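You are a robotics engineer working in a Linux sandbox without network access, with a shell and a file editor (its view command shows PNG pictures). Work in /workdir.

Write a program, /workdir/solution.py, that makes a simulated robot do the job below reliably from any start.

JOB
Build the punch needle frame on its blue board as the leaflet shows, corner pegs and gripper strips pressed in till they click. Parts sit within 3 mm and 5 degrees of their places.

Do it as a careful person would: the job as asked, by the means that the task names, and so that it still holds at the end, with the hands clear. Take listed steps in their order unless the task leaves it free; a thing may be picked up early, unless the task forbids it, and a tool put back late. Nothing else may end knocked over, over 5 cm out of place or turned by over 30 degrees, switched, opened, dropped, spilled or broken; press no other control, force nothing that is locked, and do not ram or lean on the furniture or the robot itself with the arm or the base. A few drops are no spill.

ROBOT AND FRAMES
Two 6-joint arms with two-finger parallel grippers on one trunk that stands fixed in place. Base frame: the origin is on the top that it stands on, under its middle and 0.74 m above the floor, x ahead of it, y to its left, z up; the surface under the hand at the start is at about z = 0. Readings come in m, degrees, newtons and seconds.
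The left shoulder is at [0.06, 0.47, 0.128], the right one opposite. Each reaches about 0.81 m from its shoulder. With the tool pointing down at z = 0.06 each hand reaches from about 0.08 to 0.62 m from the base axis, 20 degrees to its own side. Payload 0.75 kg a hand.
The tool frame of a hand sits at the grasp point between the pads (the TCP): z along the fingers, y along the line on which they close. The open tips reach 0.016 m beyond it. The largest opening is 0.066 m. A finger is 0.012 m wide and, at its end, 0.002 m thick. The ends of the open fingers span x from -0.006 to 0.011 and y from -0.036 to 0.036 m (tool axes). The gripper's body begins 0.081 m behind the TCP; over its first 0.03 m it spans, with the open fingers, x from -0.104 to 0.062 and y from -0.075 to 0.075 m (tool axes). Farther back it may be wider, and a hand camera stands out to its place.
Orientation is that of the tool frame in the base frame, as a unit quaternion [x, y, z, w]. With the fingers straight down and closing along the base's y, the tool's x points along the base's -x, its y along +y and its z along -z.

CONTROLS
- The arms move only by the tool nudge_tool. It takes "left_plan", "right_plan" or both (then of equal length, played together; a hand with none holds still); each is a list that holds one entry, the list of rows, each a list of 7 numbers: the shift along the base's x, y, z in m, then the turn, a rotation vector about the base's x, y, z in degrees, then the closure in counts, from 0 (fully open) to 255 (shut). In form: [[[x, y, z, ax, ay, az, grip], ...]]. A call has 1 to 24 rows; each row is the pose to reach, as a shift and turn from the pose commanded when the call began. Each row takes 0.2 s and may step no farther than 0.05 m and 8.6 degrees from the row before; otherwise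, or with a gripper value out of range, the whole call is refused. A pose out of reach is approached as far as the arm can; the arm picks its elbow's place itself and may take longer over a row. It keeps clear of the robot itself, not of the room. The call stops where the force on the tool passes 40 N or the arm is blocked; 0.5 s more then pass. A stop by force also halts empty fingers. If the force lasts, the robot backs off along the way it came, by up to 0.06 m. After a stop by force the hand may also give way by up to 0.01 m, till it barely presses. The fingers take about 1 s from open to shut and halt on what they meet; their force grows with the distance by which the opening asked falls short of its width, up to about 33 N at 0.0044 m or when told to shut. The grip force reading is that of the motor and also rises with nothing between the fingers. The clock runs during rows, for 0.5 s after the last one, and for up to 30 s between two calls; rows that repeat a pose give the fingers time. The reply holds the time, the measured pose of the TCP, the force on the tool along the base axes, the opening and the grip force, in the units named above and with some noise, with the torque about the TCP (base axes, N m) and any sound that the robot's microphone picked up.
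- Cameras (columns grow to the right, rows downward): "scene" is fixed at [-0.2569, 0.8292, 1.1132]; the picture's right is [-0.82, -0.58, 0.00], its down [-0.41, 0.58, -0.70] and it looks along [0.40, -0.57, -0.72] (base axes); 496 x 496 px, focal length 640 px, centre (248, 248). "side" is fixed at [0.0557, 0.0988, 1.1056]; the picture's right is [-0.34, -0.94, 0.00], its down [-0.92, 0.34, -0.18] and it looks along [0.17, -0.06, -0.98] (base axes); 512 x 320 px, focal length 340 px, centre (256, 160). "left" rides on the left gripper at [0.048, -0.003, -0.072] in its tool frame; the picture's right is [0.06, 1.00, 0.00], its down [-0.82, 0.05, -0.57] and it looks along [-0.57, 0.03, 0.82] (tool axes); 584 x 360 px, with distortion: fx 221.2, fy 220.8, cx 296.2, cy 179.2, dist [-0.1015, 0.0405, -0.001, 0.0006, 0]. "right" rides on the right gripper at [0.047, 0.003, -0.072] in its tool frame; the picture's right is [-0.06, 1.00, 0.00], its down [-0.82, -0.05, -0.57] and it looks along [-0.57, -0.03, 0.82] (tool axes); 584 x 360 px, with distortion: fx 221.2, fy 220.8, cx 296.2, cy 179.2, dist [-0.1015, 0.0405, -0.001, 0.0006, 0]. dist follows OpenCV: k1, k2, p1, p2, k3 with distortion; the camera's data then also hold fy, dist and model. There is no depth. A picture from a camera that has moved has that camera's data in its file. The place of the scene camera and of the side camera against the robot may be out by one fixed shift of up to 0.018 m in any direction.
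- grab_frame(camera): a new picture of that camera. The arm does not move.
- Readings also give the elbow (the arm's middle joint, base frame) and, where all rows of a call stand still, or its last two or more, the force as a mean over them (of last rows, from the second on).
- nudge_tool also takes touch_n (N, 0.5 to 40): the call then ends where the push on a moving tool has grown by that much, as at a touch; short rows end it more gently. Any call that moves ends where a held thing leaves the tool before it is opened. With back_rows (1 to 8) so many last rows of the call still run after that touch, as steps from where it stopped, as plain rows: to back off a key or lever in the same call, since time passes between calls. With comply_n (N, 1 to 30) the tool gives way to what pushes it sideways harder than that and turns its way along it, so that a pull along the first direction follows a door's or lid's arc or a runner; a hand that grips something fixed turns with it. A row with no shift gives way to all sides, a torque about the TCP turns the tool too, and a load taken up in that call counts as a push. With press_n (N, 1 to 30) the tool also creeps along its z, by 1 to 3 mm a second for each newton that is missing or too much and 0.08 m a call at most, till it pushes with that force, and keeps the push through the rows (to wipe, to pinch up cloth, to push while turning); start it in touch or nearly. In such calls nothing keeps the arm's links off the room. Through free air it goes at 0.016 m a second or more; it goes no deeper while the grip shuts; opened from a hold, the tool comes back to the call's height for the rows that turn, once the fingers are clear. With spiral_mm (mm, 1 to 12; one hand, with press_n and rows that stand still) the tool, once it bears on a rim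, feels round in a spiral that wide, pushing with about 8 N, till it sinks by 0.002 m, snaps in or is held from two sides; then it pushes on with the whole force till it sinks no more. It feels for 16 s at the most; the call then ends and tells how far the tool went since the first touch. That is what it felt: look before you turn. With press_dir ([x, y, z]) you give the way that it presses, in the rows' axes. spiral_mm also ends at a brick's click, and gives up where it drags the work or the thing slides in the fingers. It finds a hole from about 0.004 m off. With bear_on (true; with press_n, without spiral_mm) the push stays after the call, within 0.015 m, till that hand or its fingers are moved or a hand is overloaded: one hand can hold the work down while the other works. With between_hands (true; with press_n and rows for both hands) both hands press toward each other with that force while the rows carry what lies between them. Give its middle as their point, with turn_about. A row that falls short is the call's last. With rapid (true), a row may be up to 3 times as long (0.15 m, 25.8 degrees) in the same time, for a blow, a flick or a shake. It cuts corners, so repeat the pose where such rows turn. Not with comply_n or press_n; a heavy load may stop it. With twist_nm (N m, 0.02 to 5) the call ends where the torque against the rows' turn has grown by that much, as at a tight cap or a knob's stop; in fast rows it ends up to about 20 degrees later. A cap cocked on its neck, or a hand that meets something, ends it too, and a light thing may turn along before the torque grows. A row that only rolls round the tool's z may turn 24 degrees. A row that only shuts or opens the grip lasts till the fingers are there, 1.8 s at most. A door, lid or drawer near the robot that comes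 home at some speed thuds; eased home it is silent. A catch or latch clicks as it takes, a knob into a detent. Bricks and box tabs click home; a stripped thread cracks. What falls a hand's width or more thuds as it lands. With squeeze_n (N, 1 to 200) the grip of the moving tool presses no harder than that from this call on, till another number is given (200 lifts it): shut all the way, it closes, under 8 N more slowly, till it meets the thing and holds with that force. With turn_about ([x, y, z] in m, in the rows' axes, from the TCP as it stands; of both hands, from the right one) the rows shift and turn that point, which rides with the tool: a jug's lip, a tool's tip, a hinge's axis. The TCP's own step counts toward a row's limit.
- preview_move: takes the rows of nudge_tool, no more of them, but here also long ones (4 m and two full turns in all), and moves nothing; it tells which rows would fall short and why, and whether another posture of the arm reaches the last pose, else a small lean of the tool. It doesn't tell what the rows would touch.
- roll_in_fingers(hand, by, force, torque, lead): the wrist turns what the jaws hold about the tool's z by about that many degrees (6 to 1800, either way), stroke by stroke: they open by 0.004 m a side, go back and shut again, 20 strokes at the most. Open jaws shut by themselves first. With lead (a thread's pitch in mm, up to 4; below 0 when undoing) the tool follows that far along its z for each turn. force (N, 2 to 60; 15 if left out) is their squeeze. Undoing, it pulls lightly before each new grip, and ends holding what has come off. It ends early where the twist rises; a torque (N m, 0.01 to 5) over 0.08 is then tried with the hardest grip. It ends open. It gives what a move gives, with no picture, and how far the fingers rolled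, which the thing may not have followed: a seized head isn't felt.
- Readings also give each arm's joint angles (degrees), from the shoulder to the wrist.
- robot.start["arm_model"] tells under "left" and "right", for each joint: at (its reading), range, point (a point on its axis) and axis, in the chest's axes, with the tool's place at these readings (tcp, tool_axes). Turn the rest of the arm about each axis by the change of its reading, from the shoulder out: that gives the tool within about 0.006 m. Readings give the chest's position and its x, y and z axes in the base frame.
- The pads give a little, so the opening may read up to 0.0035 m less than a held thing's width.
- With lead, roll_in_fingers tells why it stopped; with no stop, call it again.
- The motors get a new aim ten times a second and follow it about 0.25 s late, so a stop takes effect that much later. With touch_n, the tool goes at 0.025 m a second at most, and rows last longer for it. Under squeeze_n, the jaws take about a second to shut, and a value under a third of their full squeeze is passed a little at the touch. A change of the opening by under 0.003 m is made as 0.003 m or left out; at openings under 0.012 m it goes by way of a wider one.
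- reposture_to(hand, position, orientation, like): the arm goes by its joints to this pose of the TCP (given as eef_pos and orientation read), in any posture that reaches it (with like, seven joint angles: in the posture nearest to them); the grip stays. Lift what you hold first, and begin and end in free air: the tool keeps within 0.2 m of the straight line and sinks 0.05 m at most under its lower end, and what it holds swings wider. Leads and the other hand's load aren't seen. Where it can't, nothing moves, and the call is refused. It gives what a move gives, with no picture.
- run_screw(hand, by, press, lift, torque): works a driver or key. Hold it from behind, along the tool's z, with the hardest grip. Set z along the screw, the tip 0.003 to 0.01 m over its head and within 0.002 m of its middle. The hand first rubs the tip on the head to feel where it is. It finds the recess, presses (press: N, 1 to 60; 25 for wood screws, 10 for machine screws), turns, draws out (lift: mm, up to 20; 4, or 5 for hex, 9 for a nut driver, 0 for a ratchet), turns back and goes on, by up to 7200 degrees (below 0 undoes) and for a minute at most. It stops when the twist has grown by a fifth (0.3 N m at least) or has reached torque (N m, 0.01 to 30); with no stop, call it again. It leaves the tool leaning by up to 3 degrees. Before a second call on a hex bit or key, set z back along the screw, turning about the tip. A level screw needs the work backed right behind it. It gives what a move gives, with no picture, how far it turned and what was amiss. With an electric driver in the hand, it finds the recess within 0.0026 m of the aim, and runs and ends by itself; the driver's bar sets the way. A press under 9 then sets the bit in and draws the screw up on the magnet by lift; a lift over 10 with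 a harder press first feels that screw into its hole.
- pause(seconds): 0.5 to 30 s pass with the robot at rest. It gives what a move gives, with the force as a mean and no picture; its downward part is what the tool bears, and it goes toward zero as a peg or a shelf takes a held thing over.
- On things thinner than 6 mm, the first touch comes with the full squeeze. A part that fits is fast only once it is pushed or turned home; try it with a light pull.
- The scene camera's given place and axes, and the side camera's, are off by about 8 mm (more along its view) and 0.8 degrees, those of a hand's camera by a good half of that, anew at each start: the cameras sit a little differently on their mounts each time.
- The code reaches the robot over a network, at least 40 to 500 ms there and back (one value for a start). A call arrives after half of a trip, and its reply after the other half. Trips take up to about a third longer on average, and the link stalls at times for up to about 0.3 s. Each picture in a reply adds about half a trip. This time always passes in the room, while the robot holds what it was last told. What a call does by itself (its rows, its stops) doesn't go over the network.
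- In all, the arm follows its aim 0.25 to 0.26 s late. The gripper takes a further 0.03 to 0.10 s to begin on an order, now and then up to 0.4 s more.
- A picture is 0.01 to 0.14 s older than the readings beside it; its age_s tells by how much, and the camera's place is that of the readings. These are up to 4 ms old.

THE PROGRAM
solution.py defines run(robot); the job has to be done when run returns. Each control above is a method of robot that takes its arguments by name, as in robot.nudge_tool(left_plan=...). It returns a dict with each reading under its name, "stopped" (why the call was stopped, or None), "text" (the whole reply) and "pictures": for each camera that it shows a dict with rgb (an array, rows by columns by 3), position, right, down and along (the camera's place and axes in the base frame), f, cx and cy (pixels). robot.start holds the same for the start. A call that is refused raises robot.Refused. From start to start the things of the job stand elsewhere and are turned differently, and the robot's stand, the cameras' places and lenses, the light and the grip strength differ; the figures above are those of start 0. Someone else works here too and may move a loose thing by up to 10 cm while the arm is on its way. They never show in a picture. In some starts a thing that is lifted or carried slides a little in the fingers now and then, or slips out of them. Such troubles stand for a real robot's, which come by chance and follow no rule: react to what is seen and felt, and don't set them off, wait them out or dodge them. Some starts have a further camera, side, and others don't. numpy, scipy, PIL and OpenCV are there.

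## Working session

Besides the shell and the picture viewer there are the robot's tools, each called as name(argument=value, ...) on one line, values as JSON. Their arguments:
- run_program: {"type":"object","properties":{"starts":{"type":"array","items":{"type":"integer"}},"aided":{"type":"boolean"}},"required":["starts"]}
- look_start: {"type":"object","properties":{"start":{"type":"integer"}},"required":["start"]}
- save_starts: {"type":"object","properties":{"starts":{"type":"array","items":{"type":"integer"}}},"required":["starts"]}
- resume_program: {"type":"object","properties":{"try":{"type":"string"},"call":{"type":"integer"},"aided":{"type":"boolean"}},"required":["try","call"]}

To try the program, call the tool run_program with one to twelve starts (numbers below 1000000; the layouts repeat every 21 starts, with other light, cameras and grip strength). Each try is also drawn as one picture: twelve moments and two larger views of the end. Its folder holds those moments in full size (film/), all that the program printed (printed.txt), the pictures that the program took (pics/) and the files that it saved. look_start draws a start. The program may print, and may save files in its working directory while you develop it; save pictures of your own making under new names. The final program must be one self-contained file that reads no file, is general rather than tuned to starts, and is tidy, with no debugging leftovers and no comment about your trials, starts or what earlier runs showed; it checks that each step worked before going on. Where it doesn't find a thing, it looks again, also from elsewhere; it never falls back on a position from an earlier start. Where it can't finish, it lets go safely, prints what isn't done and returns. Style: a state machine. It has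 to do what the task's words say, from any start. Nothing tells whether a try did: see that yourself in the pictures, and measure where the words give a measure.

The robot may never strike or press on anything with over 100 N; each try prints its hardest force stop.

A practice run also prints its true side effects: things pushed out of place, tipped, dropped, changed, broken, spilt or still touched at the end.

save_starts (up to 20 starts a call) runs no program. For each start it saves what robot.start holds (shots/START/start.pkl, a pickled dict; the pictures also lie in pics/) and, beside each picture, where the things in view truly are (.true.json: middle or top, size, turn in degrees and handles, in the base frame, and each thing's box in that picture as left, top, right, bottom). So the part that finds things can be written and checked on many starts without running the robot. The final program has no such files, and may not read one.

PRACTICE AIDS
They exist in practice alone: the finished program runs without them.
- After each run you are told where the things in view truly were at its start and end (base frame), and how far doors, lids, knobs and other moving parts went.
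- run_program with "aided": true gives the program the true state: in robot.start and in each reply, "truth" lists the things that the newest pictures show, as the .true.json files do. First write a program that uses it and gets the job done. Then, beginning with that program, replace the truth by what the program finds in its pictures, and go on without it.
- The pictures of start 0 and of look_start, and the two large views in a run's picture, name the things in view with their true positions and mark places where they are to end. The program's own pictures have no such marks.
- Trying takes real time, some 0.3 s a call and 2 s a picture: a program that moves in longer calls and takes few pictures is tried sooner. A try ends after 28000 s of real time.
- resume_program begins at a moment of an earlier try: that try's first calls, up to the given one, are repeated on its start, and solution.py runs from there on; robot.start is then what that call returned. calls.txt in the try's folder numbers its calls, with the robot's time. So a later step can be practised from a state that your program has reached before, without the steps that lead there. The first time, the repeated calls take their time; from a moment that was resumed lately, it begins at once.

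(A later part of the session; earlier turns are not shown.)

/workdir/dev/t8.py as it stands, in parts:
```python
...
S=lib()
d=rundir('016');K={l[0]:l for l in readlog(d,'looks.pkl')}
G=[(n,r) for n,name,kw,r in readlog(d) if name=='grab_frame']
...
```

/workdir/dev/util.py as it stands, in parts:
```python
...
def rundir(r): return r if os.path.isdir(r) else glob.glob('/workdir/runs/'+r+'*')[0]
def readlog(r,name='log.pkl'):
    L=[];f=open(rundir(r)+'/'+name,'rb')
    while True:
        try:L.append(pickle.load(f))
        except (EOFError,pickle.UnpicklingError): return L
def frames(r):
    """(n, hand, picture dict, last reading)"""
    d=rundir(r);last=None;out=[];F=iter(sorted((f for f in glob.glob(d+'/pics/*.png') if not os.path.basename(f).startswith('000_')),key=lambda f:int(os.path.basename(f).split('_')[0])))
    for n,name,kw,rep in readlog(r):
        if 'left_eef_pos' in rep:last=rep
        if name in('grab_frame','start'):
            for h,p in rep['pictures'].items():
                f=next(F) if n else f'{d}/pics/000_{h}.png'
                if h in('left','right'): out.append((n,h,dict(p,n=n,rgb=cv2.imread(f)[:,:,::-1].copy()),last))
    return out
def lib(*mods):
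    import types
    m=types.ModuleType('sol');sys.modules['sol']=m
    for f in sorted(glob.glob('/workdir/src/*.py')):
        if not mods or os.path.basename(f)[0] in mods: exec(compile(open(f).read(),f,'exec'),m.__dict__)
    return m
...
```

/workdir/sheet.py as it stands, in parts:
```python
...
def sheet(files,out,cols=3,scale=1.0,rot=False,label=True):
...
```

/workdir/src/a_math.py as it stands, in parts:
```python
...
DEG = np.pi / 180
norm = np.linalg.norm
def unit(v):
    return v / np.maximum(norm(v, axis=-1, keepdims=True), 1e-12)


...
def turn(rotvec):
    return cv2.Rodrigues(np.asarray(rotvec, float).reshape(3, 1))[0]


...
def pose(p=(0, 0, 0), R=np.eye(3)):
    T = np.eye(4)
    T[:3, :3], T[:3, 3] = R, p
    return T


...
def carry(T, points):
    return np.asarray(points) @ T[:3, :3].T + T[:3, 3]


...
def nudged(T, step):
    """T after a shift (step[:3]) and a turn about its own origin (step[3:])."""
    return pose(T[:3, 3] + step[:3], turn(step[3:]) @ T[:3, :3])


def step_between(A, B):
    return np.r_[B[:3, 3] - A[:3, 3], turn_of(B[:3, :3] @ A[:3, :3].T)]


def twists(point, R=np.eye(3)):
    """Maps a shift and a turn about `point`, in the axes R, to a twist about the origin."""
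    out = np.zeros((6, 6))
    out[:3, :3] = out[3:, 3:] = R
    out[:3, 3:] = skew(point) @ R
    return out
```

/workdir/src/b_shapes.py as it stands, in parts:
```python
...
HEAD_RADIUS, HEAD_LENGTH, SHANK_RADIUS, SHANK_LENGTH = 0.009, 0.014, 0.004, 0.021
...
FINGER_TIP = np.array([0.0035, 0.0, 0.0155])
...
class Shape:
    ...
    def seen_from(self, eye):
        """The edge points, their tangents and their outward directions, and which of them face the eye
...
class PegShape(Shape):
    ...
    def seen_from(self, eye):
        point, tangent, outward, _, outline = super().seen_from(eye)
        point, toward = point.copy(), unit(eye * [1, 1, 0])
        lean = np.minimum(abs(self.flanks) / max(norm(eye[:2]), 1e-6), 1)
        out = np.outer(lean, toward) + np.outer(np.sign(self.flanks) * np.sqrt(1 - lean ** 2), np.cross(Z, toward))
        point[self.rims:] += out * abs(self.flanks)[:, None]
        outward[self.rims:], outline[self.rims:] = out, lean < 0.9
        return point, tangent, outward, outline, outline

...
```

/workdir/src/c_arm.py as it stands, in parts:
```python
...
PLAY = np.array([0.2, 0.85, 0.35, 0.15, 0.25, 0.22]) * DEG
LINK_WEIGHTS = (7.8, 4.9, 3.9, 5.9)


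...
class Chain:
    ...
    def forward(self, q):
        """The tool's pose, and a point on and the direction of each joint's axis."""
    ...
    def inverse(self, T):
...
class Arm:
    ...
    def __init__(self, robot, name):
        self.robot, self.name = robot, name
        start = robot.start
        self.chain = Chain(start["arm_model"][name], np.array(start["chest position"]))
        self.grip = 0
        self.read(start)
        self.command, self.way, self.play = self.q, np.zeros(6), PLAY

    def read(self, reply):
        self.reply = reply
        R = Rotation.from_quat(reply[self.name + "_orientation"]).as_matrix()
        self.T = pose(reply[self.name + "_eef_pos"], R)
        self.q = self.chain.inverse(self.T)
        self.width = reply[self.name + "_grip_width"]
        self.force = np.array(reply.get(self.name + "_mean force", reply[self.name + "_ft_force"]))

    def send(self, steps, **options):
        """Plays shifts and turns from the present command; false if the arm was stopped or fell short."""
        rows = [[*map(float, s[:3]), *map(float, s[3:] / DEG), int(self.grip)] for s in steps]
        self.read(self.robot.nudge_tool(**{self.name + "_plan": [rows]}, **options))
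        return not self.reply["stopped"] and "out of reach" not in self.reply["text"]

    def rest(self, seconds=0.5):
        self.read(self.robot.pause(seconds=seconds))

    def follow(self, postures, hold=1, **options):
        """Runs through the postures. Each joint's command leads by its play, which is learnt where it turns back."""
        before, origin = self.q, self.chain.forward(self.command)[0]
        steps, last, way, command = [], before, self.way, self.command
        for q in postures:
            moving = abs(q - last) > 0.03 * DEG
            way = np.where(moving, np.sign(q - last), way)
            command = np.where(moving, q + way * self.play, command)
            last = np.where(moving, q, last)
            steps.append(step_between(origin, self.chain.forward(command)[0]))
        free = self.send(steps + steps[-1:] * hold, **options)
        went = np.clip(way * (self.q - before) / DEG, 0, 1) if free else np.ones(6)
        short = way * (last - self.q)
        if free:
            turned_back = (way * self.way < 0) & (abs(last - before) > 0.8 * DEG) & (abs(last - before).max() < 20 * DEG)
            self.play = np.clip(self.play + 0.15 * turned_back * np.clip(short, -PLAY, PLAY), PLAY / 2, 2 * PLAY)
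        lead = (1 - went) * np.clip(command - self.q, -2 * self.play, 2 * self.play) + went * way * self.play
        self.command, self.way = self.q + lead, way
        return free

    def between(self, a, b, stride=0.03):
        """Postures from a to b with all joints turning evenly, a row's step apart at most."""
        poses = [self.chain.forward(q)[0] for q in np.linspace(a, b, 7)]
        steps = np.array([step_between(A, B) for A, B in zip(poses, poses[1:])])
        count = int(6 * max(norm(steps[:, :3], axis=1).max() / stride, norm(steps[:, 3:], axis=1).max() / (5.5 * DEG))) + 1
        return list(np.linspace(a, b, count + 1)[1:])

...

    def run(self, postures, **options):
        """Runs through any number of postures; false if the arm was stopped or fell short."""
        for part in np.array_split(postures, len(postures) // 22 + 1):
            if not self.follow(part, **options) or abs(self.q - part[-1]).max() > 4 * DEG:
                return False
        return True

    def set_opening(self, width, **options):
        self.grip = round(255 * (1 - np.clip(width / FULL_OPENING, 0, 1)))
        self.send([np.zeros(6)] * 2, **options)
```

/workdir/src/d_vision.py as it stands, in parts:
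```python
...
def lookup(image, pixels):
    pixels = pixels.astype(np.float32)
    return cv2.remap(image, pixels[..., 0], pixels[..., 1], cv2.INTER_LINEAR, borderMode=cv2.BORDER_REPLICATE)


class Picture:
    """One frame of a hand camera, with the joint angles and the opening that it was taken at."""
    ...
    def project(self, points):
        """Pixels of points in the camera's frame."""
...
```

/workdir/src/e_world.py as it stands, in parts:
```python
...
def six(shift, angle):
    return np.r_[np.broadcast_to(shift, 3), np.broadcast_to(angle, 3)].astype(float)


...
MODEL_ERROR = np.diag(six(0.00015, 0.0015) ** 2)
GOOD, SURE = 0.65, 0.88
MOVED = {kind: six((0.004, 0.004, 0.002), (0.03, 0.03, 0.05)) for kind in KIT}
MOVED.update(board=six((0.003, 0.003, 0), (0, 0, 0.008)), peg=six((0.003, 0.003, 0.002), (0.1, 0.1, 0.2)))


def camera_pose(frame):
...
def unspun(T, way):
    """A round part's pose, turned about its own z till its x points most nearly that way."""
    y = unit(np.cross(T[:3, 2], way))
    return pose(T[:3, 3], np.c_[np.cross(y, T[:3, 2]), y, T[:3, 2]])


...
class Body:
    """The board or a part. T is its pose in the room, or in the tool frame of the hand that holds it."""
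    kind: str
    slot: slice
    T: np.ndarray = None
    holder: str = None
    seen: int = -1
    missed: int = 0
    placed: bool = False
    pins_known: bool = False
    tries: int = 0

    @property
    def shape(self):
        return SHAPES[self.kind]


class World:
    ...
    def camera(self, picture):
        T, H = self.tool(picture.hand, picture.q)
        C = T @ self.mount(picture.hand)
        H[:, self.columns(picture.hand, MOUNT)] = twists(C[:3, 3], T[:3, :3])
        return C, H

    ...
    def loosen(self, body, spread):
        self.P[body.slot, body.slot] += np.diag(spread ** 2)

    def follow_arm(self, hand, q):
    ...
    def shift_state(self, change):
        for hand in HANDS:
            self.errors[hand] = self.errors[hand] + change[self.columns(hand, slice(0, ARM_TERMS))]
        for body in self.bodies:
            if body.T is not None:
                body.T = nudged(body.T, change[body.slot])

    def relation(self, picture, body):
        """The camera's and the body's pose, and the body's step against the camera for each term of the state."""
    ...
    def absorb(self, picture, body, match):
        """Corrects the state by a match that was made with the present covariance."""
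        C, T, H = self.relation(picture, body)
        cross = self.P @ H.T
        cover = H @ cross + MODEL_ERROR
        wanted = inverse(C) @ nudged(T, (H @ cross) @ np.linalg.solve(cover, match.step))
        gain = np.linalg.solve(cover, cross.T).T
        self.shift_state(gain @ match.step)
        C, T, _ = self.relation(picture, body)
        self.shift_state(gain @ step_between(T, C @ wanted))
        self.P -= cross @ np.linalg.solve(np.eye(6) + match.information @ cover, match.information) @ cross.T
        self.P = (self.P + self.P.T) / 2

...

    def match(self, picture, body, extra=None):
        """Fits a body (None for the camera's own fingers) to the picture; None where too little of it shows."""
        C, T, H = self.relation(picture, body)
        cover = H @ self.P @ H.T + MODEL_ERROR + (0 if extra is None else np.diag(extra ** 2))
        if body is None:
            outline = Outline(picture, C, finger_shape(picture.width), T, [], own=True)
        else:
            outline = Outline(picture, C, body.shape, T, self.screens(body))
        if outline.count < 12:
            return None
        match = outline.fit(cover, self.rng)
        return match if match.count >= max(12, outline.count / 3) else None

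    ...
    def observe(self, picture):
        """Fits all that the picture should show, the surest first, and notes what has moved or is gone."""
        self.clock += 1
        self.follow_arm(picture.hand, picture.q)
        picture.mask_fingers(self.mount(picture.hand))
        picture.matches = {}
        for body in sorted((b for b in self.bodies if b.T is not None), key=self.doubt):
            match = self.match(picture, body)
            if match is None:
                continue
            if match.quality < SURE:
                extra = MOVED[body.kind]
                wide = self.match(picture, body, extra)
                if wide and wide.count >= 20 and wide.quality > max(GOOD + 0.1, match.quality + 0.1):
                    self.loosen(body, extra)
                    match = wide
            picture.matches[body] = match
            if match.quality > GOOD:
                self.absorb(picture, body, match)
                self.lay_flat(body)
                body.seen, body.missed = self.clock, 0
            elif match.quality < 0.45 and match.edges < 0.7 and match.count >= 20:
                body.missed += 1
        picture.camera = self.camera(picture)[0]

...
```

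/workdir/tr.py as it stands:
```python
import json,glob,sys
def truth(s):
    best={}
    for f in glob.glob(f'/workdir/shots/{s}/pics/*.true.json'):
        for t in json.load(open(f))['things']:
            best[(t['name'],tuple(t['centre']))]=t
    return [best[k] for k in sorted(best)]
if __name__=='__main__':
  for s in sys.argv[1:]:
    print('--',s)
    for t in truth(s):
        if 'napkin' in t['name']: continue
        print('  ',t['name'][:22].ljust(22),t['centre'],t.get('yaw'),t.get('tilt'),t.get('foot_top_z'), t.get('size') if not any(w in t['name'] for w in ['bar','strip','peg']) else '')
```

View /workdir/v/a.png

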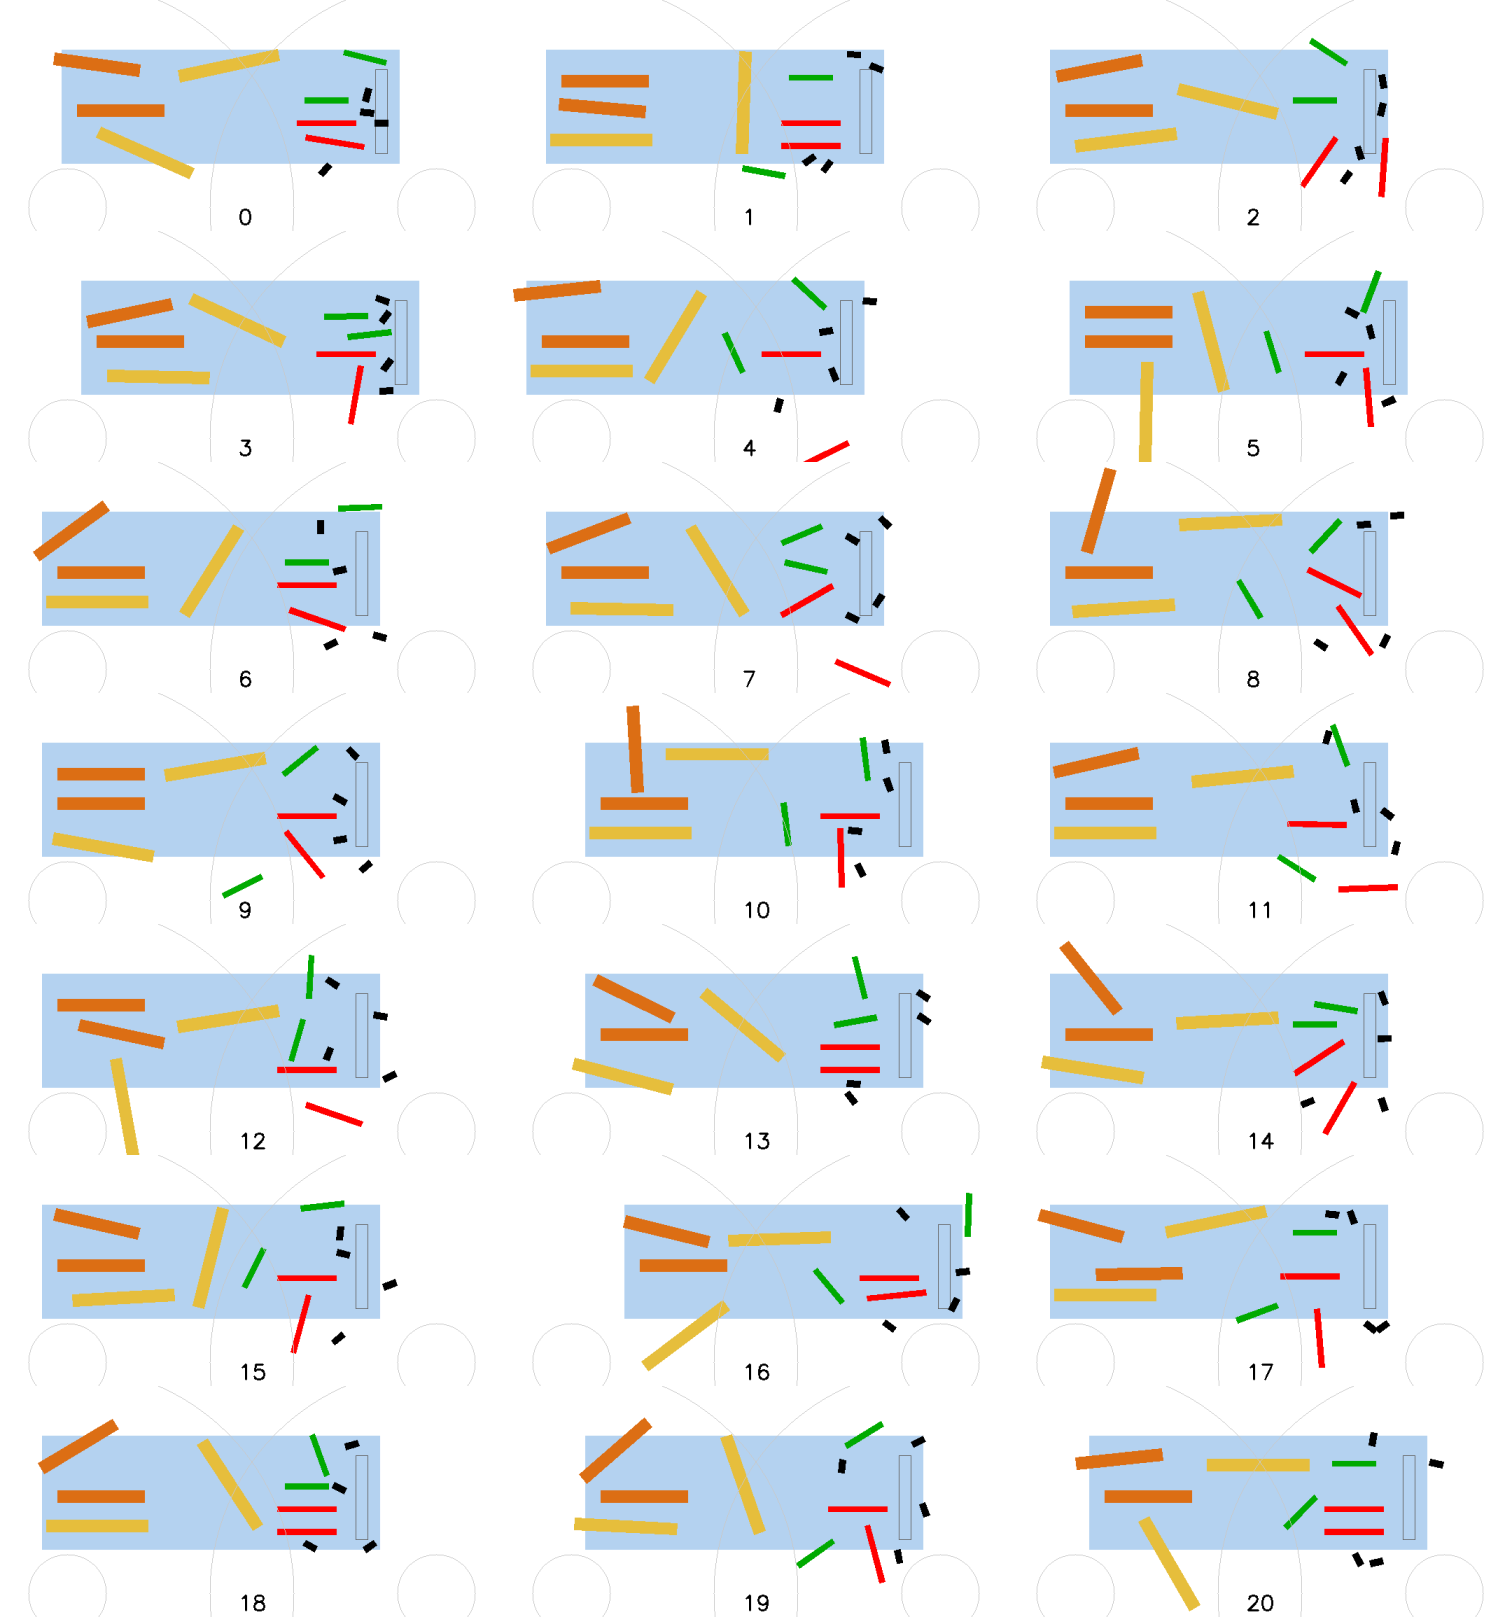

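```bash
cd /workdir; python3 - <<'E'
from tr import truth
import numpy as np
for s in range(21):
    T=truth(s);b=[t for t in T if 'board' in t['name']][0]
    odd=[(t['name'][:11],np.round(t['centre'],3).tolist(),t.get('tilt')) for t in T if any(w in t['name'] for w in ('bar','strip','peg')) and (t.get('tilt') or 0)>2.5 and not ('peg' in t['name'] and t['tilt']>60) or ('peg' in t['name'] and t['centre'][2]>.02)]
    print(s,len(T),b['centre'][:2],b.get('yaw'),odd)
E
```

```text
0 15 [0.317, 0.055] -90.0 [('corner peg', [0.275, -0.33, 0.028], 0)]
1 15 [0.317, 0.105] -90.0 [('short gripp', [0.15, -0.02, 0.007], 90)]
2 15 [0.317, 0.105] -90.0 [('long grippe', [0.162, -0.315, 0.014], 6)]
3 15 [0.317, 0.005] -90.0 [('long grippe', [0.171, -0.265, 0.015], 6)]
4 15 [0.317, 0.155] -90.0 []
5 15 [0.317, 0.055] -90.0 [('long frame ', [0.125, 0.29, 0.018], 3), ('long grippe', [0.165, -0.277, 0.014], 6)]
6 15 [0.317, 0.105] -90.0 [('short gripp', [0.473, -0.276, 0.007], 90)]
7 15 [0.317, 0.105] -90.0 []
8 15 [0.317, 0.105] -90.0 [('long grippe', [0.16, -0.242, 0.014], 6), ('short frame', [0.465, 0.411, 0.02], 4)]
9 15 [0.317, 0.105] -90.0 []
10 15 [0.317, 0.005] -90.0 [('long grippe', [0.168, -0.217, 0.015], 6)]
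11 15 [0.317, 0.105] -90.0 [('short gripp', [0.142, -0.094, 0.011], 7)]
12 15 [0.317, 0.105] -90.0 []
13 15 [0.317, 0.005] -90.0 []
14 15 [0.317, 0.105] -90.0 [('long grippe', [0.12, -0.203, 0.012], 4)]
15 15 [0.317, 0.105] -90.0 [('long grippe', [0.158, -0.125, 0.014], 5)]
16 16 [0.317, -0.095] -90.0 [('long frame ', [0.128, 0.179, 0.017], 4), ('short gripp', [0.436, -0.542, 0.007], 90)]
17 15 [0.317, 0.105] -90.0 [('long grippe', [0.122, -0.152, 0.012], 4)]
18 15 [0.317, 0.105] -90.0 []
19 15 [0.317, 0.005] -90.0 [('long grippe', [0.16, -0.303, 0.014], 5), ('short gripp', [0.162, -0.152, 0.013], 10), ('short gripp', [0.464, -0.276, 0.015], 14)]
20 15 [0.317, 0.005] -90.0 [('long frame ', [0.136, 0.231, 0.018], 3)]
```

```bash
cd /workdir; cp -r src /tmp/src_bak1; python3 - <<'E'
import re
def sub(f,a,b,n=1):
    s=open(f).read();assert a in s,(f,a);open(f,'w').write(s.replace(a,b) if n==0 else s.replace(a,b,n))
# shapes: the top face's rim shows from above
sub('src/b_shapes.py',"""        point, tangent, outward, _, outline = super().seen_from(eye)
""","""        point, tangent, outward, shown, outline = super().seen_from(eye)
""")
sub('src/b_shapes.py',"return point, tangent, outward, outline, outline","return point, tangent, outward, outline | (shown & (point[:, 2] == HEAD_LENGTH) & (toward @ eye < eye[2])), outline")
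# arm
sub('src/c_arm.py',"""        self.grip = 0
        self.read(start)""","""        self.grip = self.clicks = 0
        self.read(start)""")
sub('src/c_arm.py',"""        self.reply = reply
""","""        self.reply = reply
        self.clicks += "snap" in reply.get("heard", "") or "click" in reply.get("heard", "")
""")
sub('src/c_arm.py',"""        self.read(self.robot.nudge_tool(**{self.name + "_plan": [rows]}, **options))
        return not""","""        self.read(self.robot.nudge_tool(**{self.name + "_plan": [rows]}, **options))
        if self.reply["stopped"]:
            self.command, self.way = self.q + SHOULDER * self.play, SHOULDER
        return not""")
sub('src/c_arm.py',"LINK_WEIGHTS = (7.8, 4.9, 3.9, 5.9)","LINK_WEIGHTS = (7.8, 4.9, 3.9, 5.9)\nSHOULDER = np.eye(6)[1]")
s=open('src/c_arm.py').read();a=s.index("        free = self.send(steps + steps[-1:] * hold");b=s.index("    def between(")
s=s[:a]+'''        if not self.send(steps + steps[-1:]):
            return False
        went = np.clip(way * (self.q - before) / DEG, 0, 1)
        turned_back = (way * self.way < 0) & (abs(last - before) > 0.8 * DEG) & (abs(last - before).max() < 20 * DEG)
        self.play = np.clip(self.play + 0.15 * turned_back * np.clip(way * (last - self.q), -PLAY, PLAY), PLAY / 2, 2 * PLAY)
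        lead = (1 - went) * np.clip(command - self.q, -2 * self.play, 2 * self.play) + went * way * self.play
        self.command, self.way = self.q + lead, way
        return True

    def lean(self, angle):
        """Lowers the shoulder's command alone."""
        origin, commands = self.chain.forward(self.command)[0], self.command + np.outer(np.linspace(0.25, 1, 4) * angle, SHOULDER)
        self.command, self.way = commands[-1], np.where(SHOULDER, 1, self.way)
        return self.send([step_between(origin, self.chain.forward(q)[0]) for q in commands])

    def push(self, force):
        """Goes down till it has pushed that hard, and eases off."""
        steps = np.outer(np.linspace(0, 1, 25)[1:], np.r_[-0.075 * Z, 0, 0, 0])
        if self.send(steps, touch_n=force):
            self.send(-steps[3::4])

'''+s[b:]
s=s.replace("def follow(self, postures, hold=1, **options):","def follow(self, postures):").replace("def run(self, postures, **options):","def run(self, postures):").replace("self.follow(part, **options)","self.follow(part)")
s=s.replace("def set_opening(self, width, **options):","def set_opening(self, width):").replace("self.send([np.zeros(6)] * 2, **options)","self.send([np.zeros(6)] * 2)")
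open('src/c_arm.py','w').write(s)
# world
f='src/e_world.py'
sub(f,"""MOVED.update(board=six((0.003, 0.003, 0), (0, 0, 0.008)), peg=six((0.003, 0.003, 0.002), (0.1, 0.1, 0.2)))
""","""MOVED.update(board=six((0.003, 0.003, 0), (0, 0, 0.008)), peg=six((0.003, 0.003, 0.002), (0.1, 0.1, 0.2)))
SLIPPED, ROLLED = six((0.004, 0.0005, 0.003), (0.02, 0.12, 0.02)), six((0.0004, 0.0004, 0), (0, 0, 0.01))
""")
sub(f,"    tries: int = 0\n","    moves: int = 0\n    failed_grasps: list = field(default_factory=list)\n")
sub(f,"""        self.P[body.slot, body.slot] += np.diag(spread ** 2)
""","""        self.loosen_together([body], spread, FINGER_TIP if body.holder else body.T[:3, 3])

    def loosen_together(self, bodies, spread, pivot):
        \"\"\"Allows that the bodies have shifted, and turned about the pivot, as one.\"\"\"
        J = np.zeros((len(self.P), 6))
        for body in bodies:
            J[body.slot] = twists(pivot - body.T[:3, 3]) * spread
        self.P = self.P + J @ J.T
""")
sub(f,"""                body.T = nudged(body.T, change[body.slot])
""","""                T = nudged(body.T, change[body.slot])
                body.T = unspun(T, body.T[:3, 0]) if body.kind == "peg" else T
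""")
sub(f,"def match(self, picture, body, extra=None):","def match(self, picture, body):")
sub(f," + MODEL_ERROR + (0 if extra is None else np.diag(extra ** 2))"," + MODEL_ERROR")
s=open(f).read();a=s.index("        for body in sorted((b for b in self.bodies if b.T is not None), key=self.doubt):");b=s.index("            picture.matches[body] = match")
s=s[:a]+'''        for body in sorted((b for b in self.bodies if b.T is not None), key=self.doubt):
            if body.kind == "peg" and not (body.holder or body.placed):
                self.loosen(body, ROLLED)
            match = self.match(picture, body)
            if match is None:
                continue
            if match.quality < SURE:
                tight = self.P
                self.loosen(body, SLIPPED if body.holder else MOVED[body.kind])
                wide = self.match(picture, body)
                if wide and wide.count >= 20 and wide.quality > max(GOOD + 0.1, match.quality + 0.1):
                    match = wide
                else:
                    self.P = tight
'''+s[b:]
open(f,'w').write(s)
E
cd dev; export OMP_NUM_THREADS=1; cat > t12.py <<'E'
"""speck score on strip faces"""
from util import *
S=lib();globals().update({k:v for k,v in S.__dict__.items() if k[0]!='_'})
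def pics(r):
    d=rundir(r);K={l[0]:l for l in readlog(d,'looks.pkl')};G=[(n,x) for n,name,kw,x in readlog(d) if name=='grab_frame']
    F=sorted((f for f in glob.glob(d+'/pics/*.png') if not os.path.basename(f).startswith('000_')),key=lambda f:int(os.path.basename(f).split('_')[0]));F=F[len(F)-len(G):]
    for (n,x),f in zip(G,F):
        if n in K:
            h=K[n][1];p=Picture(dict(x['pictures'][h],rgb=cv2.imread(f)[:,:,::-1].copy()),h,None,.03);p.camera=K[n][4];yield n,p,K[n]
ims=[]
for r in sys.argv[1:]:
  for n,p,k in pics(r):
    for b,px,ag,q in k[2]:
        if 5<=b<=8 and q>.85 and len(px)>60:
            T=k[3][b];out=[]
            for roll in (0,90,-90):
                Fc=T@pose(R=turn(X*roll*DEG));eye=carry(inverse(Fc),p.camera[:3,3])
                if unit(eye-Z*.007)[2]<.35 or norm(eye)>.22: continue
                u,v=np.meshgrid(np.arange(-.045,.045,.0005),np.arange(-.004,.0041,.0005));P=np.stack([u,v,u*0+.007],-1)
                pix=p.project(carry(inverse(p.camera)@Fc,P));im=lookup(p.tone,pix).mean(2);d=abs(im-cv2.blur(im,(9,5)))/im.mean()
                ins=((pix>3)&(pix<p.size-3)).all(-1)
                if ins.mean()>.5:
                    print(r,n,b,roll,'d %.2f cos %.2f'%(norm(eye),unit(eye)[2]),(np.percentile(d[ins],[50,80,95])*1e3).round(1))
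                    t=cv2.resize(lookup(p.rgb,pix)[:,:,::-1],None,fx=2.5,fy=2.5);cv2.putText(t,f'{n} {b} {roll}',(0,12),0,.45,(255,255,0));ims.append(t)
sheet(ims[:60],'/workdir/v/a.png',3)
E
python3 t12.py 025 026 016 | head -60
```

```text
025 350 5 0 d 0.22 cos 0.59 [12.5 21.2 32.3]
025 350 5 -90 d 0.22 cos 0.79 [ 2.9  5.8 10.6]
025 354 8 0 d 0.09 cos 1.00 [ 8.8 18.6 39.1]
025 354 5 0 d 0.20 cos 0.44 [18.9 35.1 54.1]
025 354 5 -90 d 0.20 cos 0.88 [3.3 6.4 9.8]
025 393 8 0 d 0.11 cos 1.00 [ 9.9 19.9 42.9]
026 416 8 0 d 0.14 cos 0.57 [22.8 43.3 67.4]
026 416 8 90 d 0.14 cos 0.70 [ 5.3 10.2 17.6]
016 251 5 0 d 0.19 cos 0.71 [10.6 20.1 30.4]
016 251 5 90 d 0.19 cos 0.66 [ 2.9  6.3 13.7]
016 251 6 0 d 0.19 cos 0.67 [ 6.2 16.9 37.2]
016 254 6 0 d 0.19 cos 0.67 [ 6.5 18.5 40.7]
016 254 5 0 d 0.19 cos 0.71 [10.9 20.4 31.2]
016 254 5 90 d 0.19 cos 0.66 [ 2.6  5.8 13.6]
016 258 5 0 d 0.17 cos 0.63 [ 9.9 25.2 43.3]
016 258 5 90 d 0.17 cos 0.73 [ 4.2  9.2 25.5]
016 283 5 0 d 0.22 cos 0.56 [ 7.4 16.  29.3]
016 283 5 -90 d 0.22 cos 0.48 [ 2.7  5.6 12.3]
016 296 6 0 d 0.21 cos 0.55 [ 9.6 21.6 42.5]
016 296 5 0 d 0.20 cos 0.56 [ 8.3 17.5 32.1]
016 296 5 -90 d 0.20 cos 0.47 [ 3.   5.9 11.2]
```

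View /workdir/v/a.png

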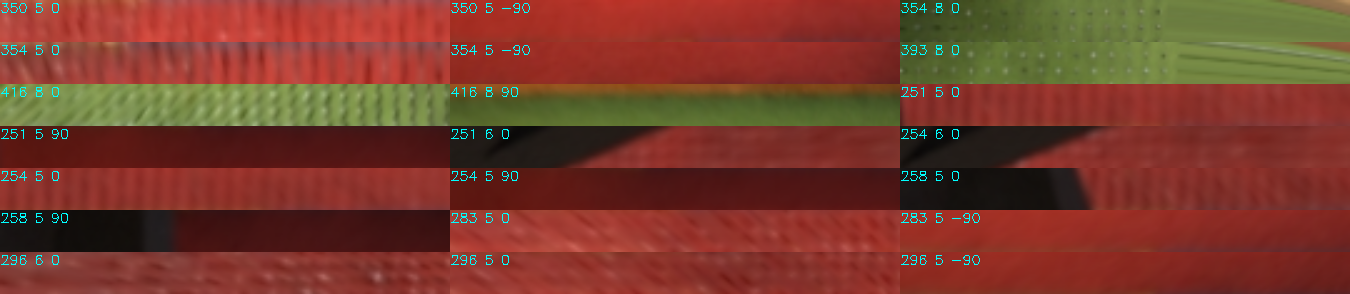

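```bash
cd /workdir; wc -l src/*.py dev/*.py; cat src/a_math.py src/b_shapes.py
```

```text
    84 src/a_math.py
   199 src/b_shapes.py
   142 src/c_arm.py
   240 src/d_vision.py
   276 src/e_world.py
   199 src/f_find.py
   225 src/g_plan.py
   167 src/h_hand.py
    41 src/i_job.py
    30 dev/e1.py
    22 dev/e2.py
    54 dev/e3.py
    10 dev/e4.py
    11 dev/e5.py
    28 dev/e_survey.py
    22 dev/layouts.py
    16 dev/lk.py
    51 dev/log.py
    12 dev/q.py
    17 dev/q2.py
    42 dev/t1.py
     7 dev/t10.py
     5 dev/t11.py
    25 dev/t12.py
    68 dev/t2.py
    12 dev/t3.py
    16 dev/t4.py
    15 dev/t5.py
    34 dev/t6.py
    13 dev/t7.py
    18 dev/t8.py
    11 dev/t9.py
    45 dev/util.py
    28 dev/x.py
  2185 total
import itertools
from dataclasses import dataclass, field

import cv2
import numpy as np
from scipy.spatial.transform import Rotation

cv2.setNumThreads(1)

# ------------------------------------------------------------------ poses

X, Y, Z = np.eye(3)
DOWN = np.diag([-1.0, 1.0, -1.0])
DEG = np.pi / 180
norm = np.linalg.norm


def unit(v):
    return v / np.maximum(norm(v, axis=-1, keepdims=True), 1e-12)


def wrap(angle):
    return (angle + np.pi) % (2 * np.pi) - np.pi


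def skew(v):
    return np.array([[0, -v[2], v[1]], [v[2], 0, -v[0]], [-v[1], v[0], 0]])


def turn(rotvec):
    return cv2.Rodrigues(np.asarray(rotvec, float).reshape(3, 1))[0]


def turn_of(R):
    return Rotation.from_matrix(R).as_rotvec()


def swing(a, b):
    """The shortest turn that takes the unit vector a to b, as a rotation vector."""
    axis = np.cross(a, b)
    return unit(axis) * np.arctan2(norm(axis), a @ b)


def pose(p=(0, 0, 0), R=np.eye(3)):
    T = np.eye(4)
    T[:3, :3], T[:3, 3] = R, p
    return T


def flat(x, y, z, yaw):
    return pose((x, y, z), turn(Z * yaw))


def heading(T):
    return np.arctan2(T[1, 0], T[0, 0])


def inverse(T):
    return pose(-T[:3, :3].T @ T[:3, 3], T[:3, :3].T)


def carry(T, points):
    return np.asarray(points) @ T[:3, :3].T + T[:3, 3]


def shifted(T, shift):
    return pose(T[:3, 3] + shift, T[:3, :3])


def nudged(T, step):
    """T after a shift (step[:3]) and a turn about its own origin (step[3:])."""
    return pose(T[:3, 3] + step[:3], turn(step[3:]) @ T[:3, :3])


def step_between(A, B):
    return np.r_[B[:3, 3] - A[:3, 3], turn_of(B[:3, :3] @ A[:3, :3].T)]


def twists(point, R=np.eye(3)):
    """Maps a shift and a turn about `point`, in the axes R, to a twist about the origin."""
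    out = np.zeros((6, 6))
    out[:3, :3] = out[3:, 3:] = R
    out[:3, 3:] = skew(point) @ R
    return out

# ------------------------------------------------------------------ shapes

FELT, WOOD, ORANGE, RED, GREEN, BROWN, ROBOT, OTHER = range(8)

BOARD_TOP = 0.008
FELT_HALF = np.array([0.1408, 0.4262])
BOARD_HALF = np.array([0.145, 0.43])
RACK_CENTRE, RACK_HALF, RACK_PITCH = np.array([-0.013, -0.3855, 0.0195]), np.array([0.1073, 0.015, 0.0115]), 0.058
BAR_WIDTH, BAR_HEIGHT, NOTCH_WIDTH, HOLE_RADIUS = 0.030, 0.024, 0.0308, 0.0042
LONG_NOTCH, SHORT_NOTCH = 0.100, 0.080
GROOVE_WIDTH, GROOVE_DEPTH = 0.0155, 0.004
STRIP_WIDTH, STRIP_HEIGHT, PIN_HEIGHT = 0.014, 0.012, 0.002
HEAD_RADIUS, HEAD_LENGTH, SHANK_RADIUS, SHANK_LENGTH = 0.009, 0.014, 0.004, 0.021
SITE_HALF = np.array([0.13, 0.11])
FINGER_TIP = np.array([0.0035, 0.0, 0.0155])
SAMPLE_STEP = 0.002


class Shape:
    """Points on a thing's edges, each with its tangent and the normals of the two faces that meet there,
    and the boxes that the thing fills."""

    def __init__(self, stuff):
        self.stuff = stuff
        self.samples, self.boxes = [], []

    def edge(self, a, b, first, second, outline=True, stuff=None):
        a, b = np.array(a, float), np.array(b, float)
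        count = max(2, round(norm(b - a) / SAMPLE_STEP))
        for i in range(count):
            self.samples.append((a + (b - a) * (i + 0.5) / count, unit(b - a), first, second, outline,
                                 self.stuff if stuff is None else stuff, i - count // 2, norm(b - a) / count))

    def ring(self, centre, radius, first, facing, outline, count=16):
        for i in range(count):
            out = turn(Z * 2 * np.pi * i / count) @ X
            self.samples.append((centre + radius * out, np.cross(Z, out), first, facing * out, outline,
                                 self.stuff, i, 4 * np.pi * radius / count))

    def prism(self, profile, width, centre=(0, 0, 0), stuff=None):
        """A profile in x and z, anticlockwise, drawn out along y."""
        corners = np.array([(x, 0, z) for x, z in profile]) + centre
        ends = np.roll(corners, -1, axis=0)
        normals = np.cross(Y, unit(ends - corners))
        for a, b, normal, earlier in zip(corners, ends, normals, np.roll(normals, 1, axis=0)):
            for side in (Y, -Y):
                self.edge(a + side * width / 2, b + side * width / 2, normal, side, stuff=stuff)
            self.edge(a - Y * width / 2, a + Y * width / 2, normal, earlier, np.cross(normal, earlier)[1] > 0, stuff)

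    def block(self, half, centre=(0, 0, 0), stuff=None):
        x, y, z = half
        self.prism([(-x, -z), (x, -z), (x, z), (-x, z)], 2 * y, centre, stuff)
        self.boxes.append(np.r_[np.subtract(centre, half), np.add(centre, half)])

    def done(self, low, high):
        (self.point, self.tangent, self.first, self.second,
         self.outline, self.stuffs, self.rank, self.spacing) = map(np.array, zip(*self.samples))
        self.boxes, self.low, self.high = np.array(self.boxes), np.array(low), np.array(high)
        self.corners = np.array(list(itertools.product(*zip(low, high))))
        return self

    def seen_from(self, eye):
        """The edge points, their tangents and their outward directions, and which of them face the eye
        and lie on the outline."""
        sight = unit(eye - self.point)
        a, b = (sight * self.first).sum(1), (sight * self.second).sum(1)
        outline = self.outline & (a * b <= 0)
        shown = (np.maximum(a, b) > 0) & (outline | (np.minimum(abs(a), abs(b)) > 0.15))
        return self.point, self.tangent, self.first + self.second, shown, outline

    def hides(self, points, eye, margin):
        ray = eye - points
        ray[abs(ray) < 1e-9] = 1e-9
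        a = (self.boxes[:, :3] - margin - points[:, None]) / ray[:, None]
        b = (self.boxes[:, 3:] + margin - points[:, None]) / ray[:, None]
        enter, leave = np.minimum(a, b).max(2), np.maximum(a, b).min(2)
        return ((leave > np.maximum(enter, 0)) & (enter < 1)).any(1)

    def distance(self, points):
        """From each point to the thing, below zero inside it."""
        gap = np.maximum(self.boxes[:, :3] - points[:, None], points[:, None] - self.boxes[:, 3:])
        return (norm(np.maximum(gap, 0), axis=2) + np.minimum(gap.max(2), 0)).min(1)


class PegShape(Shape):
    """A peg along z, head up, with its origin under the head."""

    PROFILE = ((HEAD_LENGTH, 0.0063), (HEAD_LENGTH - 0.003, HEAD_RADIUS), (0.001, HEAD_RADIUS), (0, 0.008),
               (0, SHANK_RADIUS), (0.001 - SHANK_LENGTH, SHANK_RADIUS), (-SHANK_LENGTH, 0.003))

    def __init__(self):
        super().__init__(BROWN)
        slopes = [np.array([0.0, 1.0])] + [unit(np.array([z0 - z1, r1 - r0]))
                                           for (z0, r0), (z1, r1) in zip(self.PROFILE, self.PROFILE[1:])] + [np.array([0.0, -1.0])]
        self.flanks = []
        for i, (z, radius) in enumerate(self.PROFILE):
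            if i != 4:
                count = 28 if radius > 0.005 else 14
                for k in range(count):
                    out = turn(Z * 2 * np.pi * k / count) @ X
                    first, second = (s[0] * out + s[1] * Z for s in slopes[i:i + 2])
                    self.samples.append((z * Z + radius * out, np.cross(Z, out), first, second, True, BROWN, k, 0.004))
        self.rims = len(self.samples)
        for top, bottom, radius in ((HEAD_LENGTH - 0.004, 0.002, HEAD_RADIUS), (-0.002, 0.002 - SHANK_LENGTH, SHANK_RADIUS)):
            for side in (1, -1):
                for k, z in enumerate(np.arange(bottom, top + 1e-4, 0.002)):
                    self.samples.append((z * Z, Z, X, X, True, BROWN, k, 0.004))
                    self.flanks.append(side * radius)
        self.flanks = np.array(self.flanks)
        self.cylinders = ((0.0005, HEAD_LENGTH - 0.0005, HEAD_RADIUS), (0.0005 - SHANK_LENGTH, 0.001, SHANK_RADIUS))
        self.done((-HEAD_RADIUS, -HEAD_RADIUS, -SHANK_LENGTH), (HEAD_RADIUS, HEAD_RADIUS, HEAD_LENGTH))

    def seen_from(self, eye):
        point, tangent, outward, shown, outline = super().seen_from(eye)
        point, toward = point.copy(), unit(eye * [1, 1, 0])
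        lean = np.minimum(abs(self.flanks) / max(norm(eye[:2]), 1e-6), 1)
        out = np.outer(lean, toward) + np.outer(np.sign(self.flanks) * np.sqrt(1 - lean ** 2), np.cross(Z, toward))
        point[self.rims:] += out * abs(self.flanks)[:, None]
        outward[self.rims:], outline[self.rims:] = out, lean < 0.9
        return point, tangent, outward, outline | (shown & (point[:, 2] == HEAD_LENGTH) & (toward @ eye < eye[2])), outline

    def hides(self, points, eye, margin):
        ray, hit = eye - points, np.zeros(len(points), bool)
        for bottom, top, radius in self.cylinders:
            ends = np.sort((np.array([bottom - margin, top + margin]) - points[:, 2:]) / (ray[:, 2:] + 1e-12), axis=1)
            enter, leave = np.maximum(ends[:, 0], 0), np.minimum(ends[:, 1], 1)
            nearest = -(points[:, :2] * ray[:, :2]).sum(1) / ((ray[:, :2] ** 2).sum(1) + 1e-12)
            at = points + np.clip(nearest, enter, leave)[:, None] * ray
            hit |= (enter < leave) & (norm(at[:, :2], axis=1) < radius + margin)
        return hit

    def distance(self, points):
        gaps = [np.c_[norm(points[:, :2], axis=1) - radius, np.maximum(bottom - points[:, 2], points[:, 2] - top)]
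                for bottom, top, radius in self.cylinders]
        return np.min([norm(np.maximum(g, 0), axis=1) + np.minimum(g.max(1), 0) for g in gaps], axis=0)


def bar_shape(stuff, length, notch, notches_up, groove):
    shape = Shape(stuff)
    end, w, h = length / 2, BAR_WIDTH / 2, BAR_HEIGHT / 2
    a, b = notch - NOTCH_WIDTH / 2, notch + NOTCH_WIDTH / 2
    profile = [(-end, -h), (end, -h), (end, h), (b, h), (b, 0), (a, 0), (a, h), (-a, h), (-a, 0), (-b, 0), (-b, h), (-end, h)]
    shape.prism(profile if notches_up else [(-x, -z) for x, z in profile], BAR_WIDTH)
    x, y, floor = groove / 2, GROOVE_WIDTH / 2, h - GROOVE_DEPTH
    low, high = (-h, 0) if notches_up else (0, h)
    boxes = [(-a, -w, -h, a, w, floor)]
    for s in (1, -1):
        shape.edge((-x, s * y, h), (x, s * y, h), Z, -s * Y, False)
        shape.edge((s * x, -y, h), (s * x, y, h), Z, -s * X, False)
        shape.ring(np.array([s * notch, 0, high]), HOLE_RADIUS, Z, -1, False)
        boxes += [(-a, s * y, floor, a, s * w, h), (s * x, -w, floor, s * a, w, h),
                  (s * a, -w, low, s * b, w, high), (s * b, -w, -h, s * end, w, h)]
    shape.boxes = [np.r_[np.minimum(box[:3], box[3:]), np.maximum(box[:3], box[3:])] for box in boxes]
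    return shape.done((-end, -w, -h), (end, w, h))


def strip_shape(stuff, length):
    shape, half = Shape(stuff), np.array([length, STRIP_WIDTH, STRIP_HEIGHT]) / 2
    shape.block(half)
    return shape.done(-half, half)


def board_shape():
    shape = Shape(WOOD)
    x, y = FELT_HALF
    for s in (1, -1):
        shape.edge((-x, s * y, BOARD_TOP), (x, s * y, BOARD_TOP), Z + s * Y / 99, -Z + s * Y / 99, stuff=FELT)
        shape.edge((s * x, -y, BOARD_TOP), (s * x, y, BOARD_TOP), Z + s * X / 99, -Z + s * X / 99, stuff=FELT)
    shape.block(RACK_HALF, RACK_CENTRE)
    for i in range(4):
        shape.ring(RACK_CENTRE + ((i - 1.5) * RACK_PITCH, 0, RACK_HALF[2]), 0.0046, Z, -1, False)
    return shape.done((*-BOARD_HALF, 0), (*BOARD_HALF, RACK_CENTRE[2] + RACK_HALF[2]))


def finger_lines(width, side):
    """One finger's edges in the tool frame: far inner root, far tip, near tip, outer tip and outer shoulder."""
    far, near = np.array([-0.0014, width / 2, 0.0155]), np.array([0.0084, width / 2, 0.0155])
    outer = near + 0.002 * Y
    return np.array([far + 0.085 * np.array([-0.367, 0.103, -1]), far, near, outer,
                     outer + 0.036 * np.array([0.2, 0.438, -1])]) * [1, side, 1]


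def finger_shape(width):
    shape = Shape(ROBOT)
    for side in (1, -1):
        root, far, near, outer, shoulder = finger_lines(width, side)
        for a, b, span, out in ((far, root, (0.05, 0.65), -side * Y), (far, near, (0.15, 0.85), -side * Y),
                                (outer, shoulder, (0.06, 0.72), X + Z)):
            shape.edge(a + (b - a) * span[0], a + (b - a) * span[1], out / 99 + Z, out / 99 - Z)
    shape.boxes = np.zeros((0, 6))
    return shape.done((-0.03, -0.05, -0.05), (0.02, 0.05, 0.02))


SHAPES = {"board": board_shape(), "peg": PegShape(),
          "long bar": bar_shape(WOOD, 0.26, LONG_NOTCH, True, 0.1515),
          "short bar": bar_shape(ORANGE, 0.22, SHORT_NOTCH, False, 0.1113),
          "long strip": strip_shape(RED, 0.15), "short strip": strip_shape(GREEN, 0.11)}
KIT = {"long bar": 2, "short bar": 2, "long strip": 2, "short strip": 2, "peg": 4}
```

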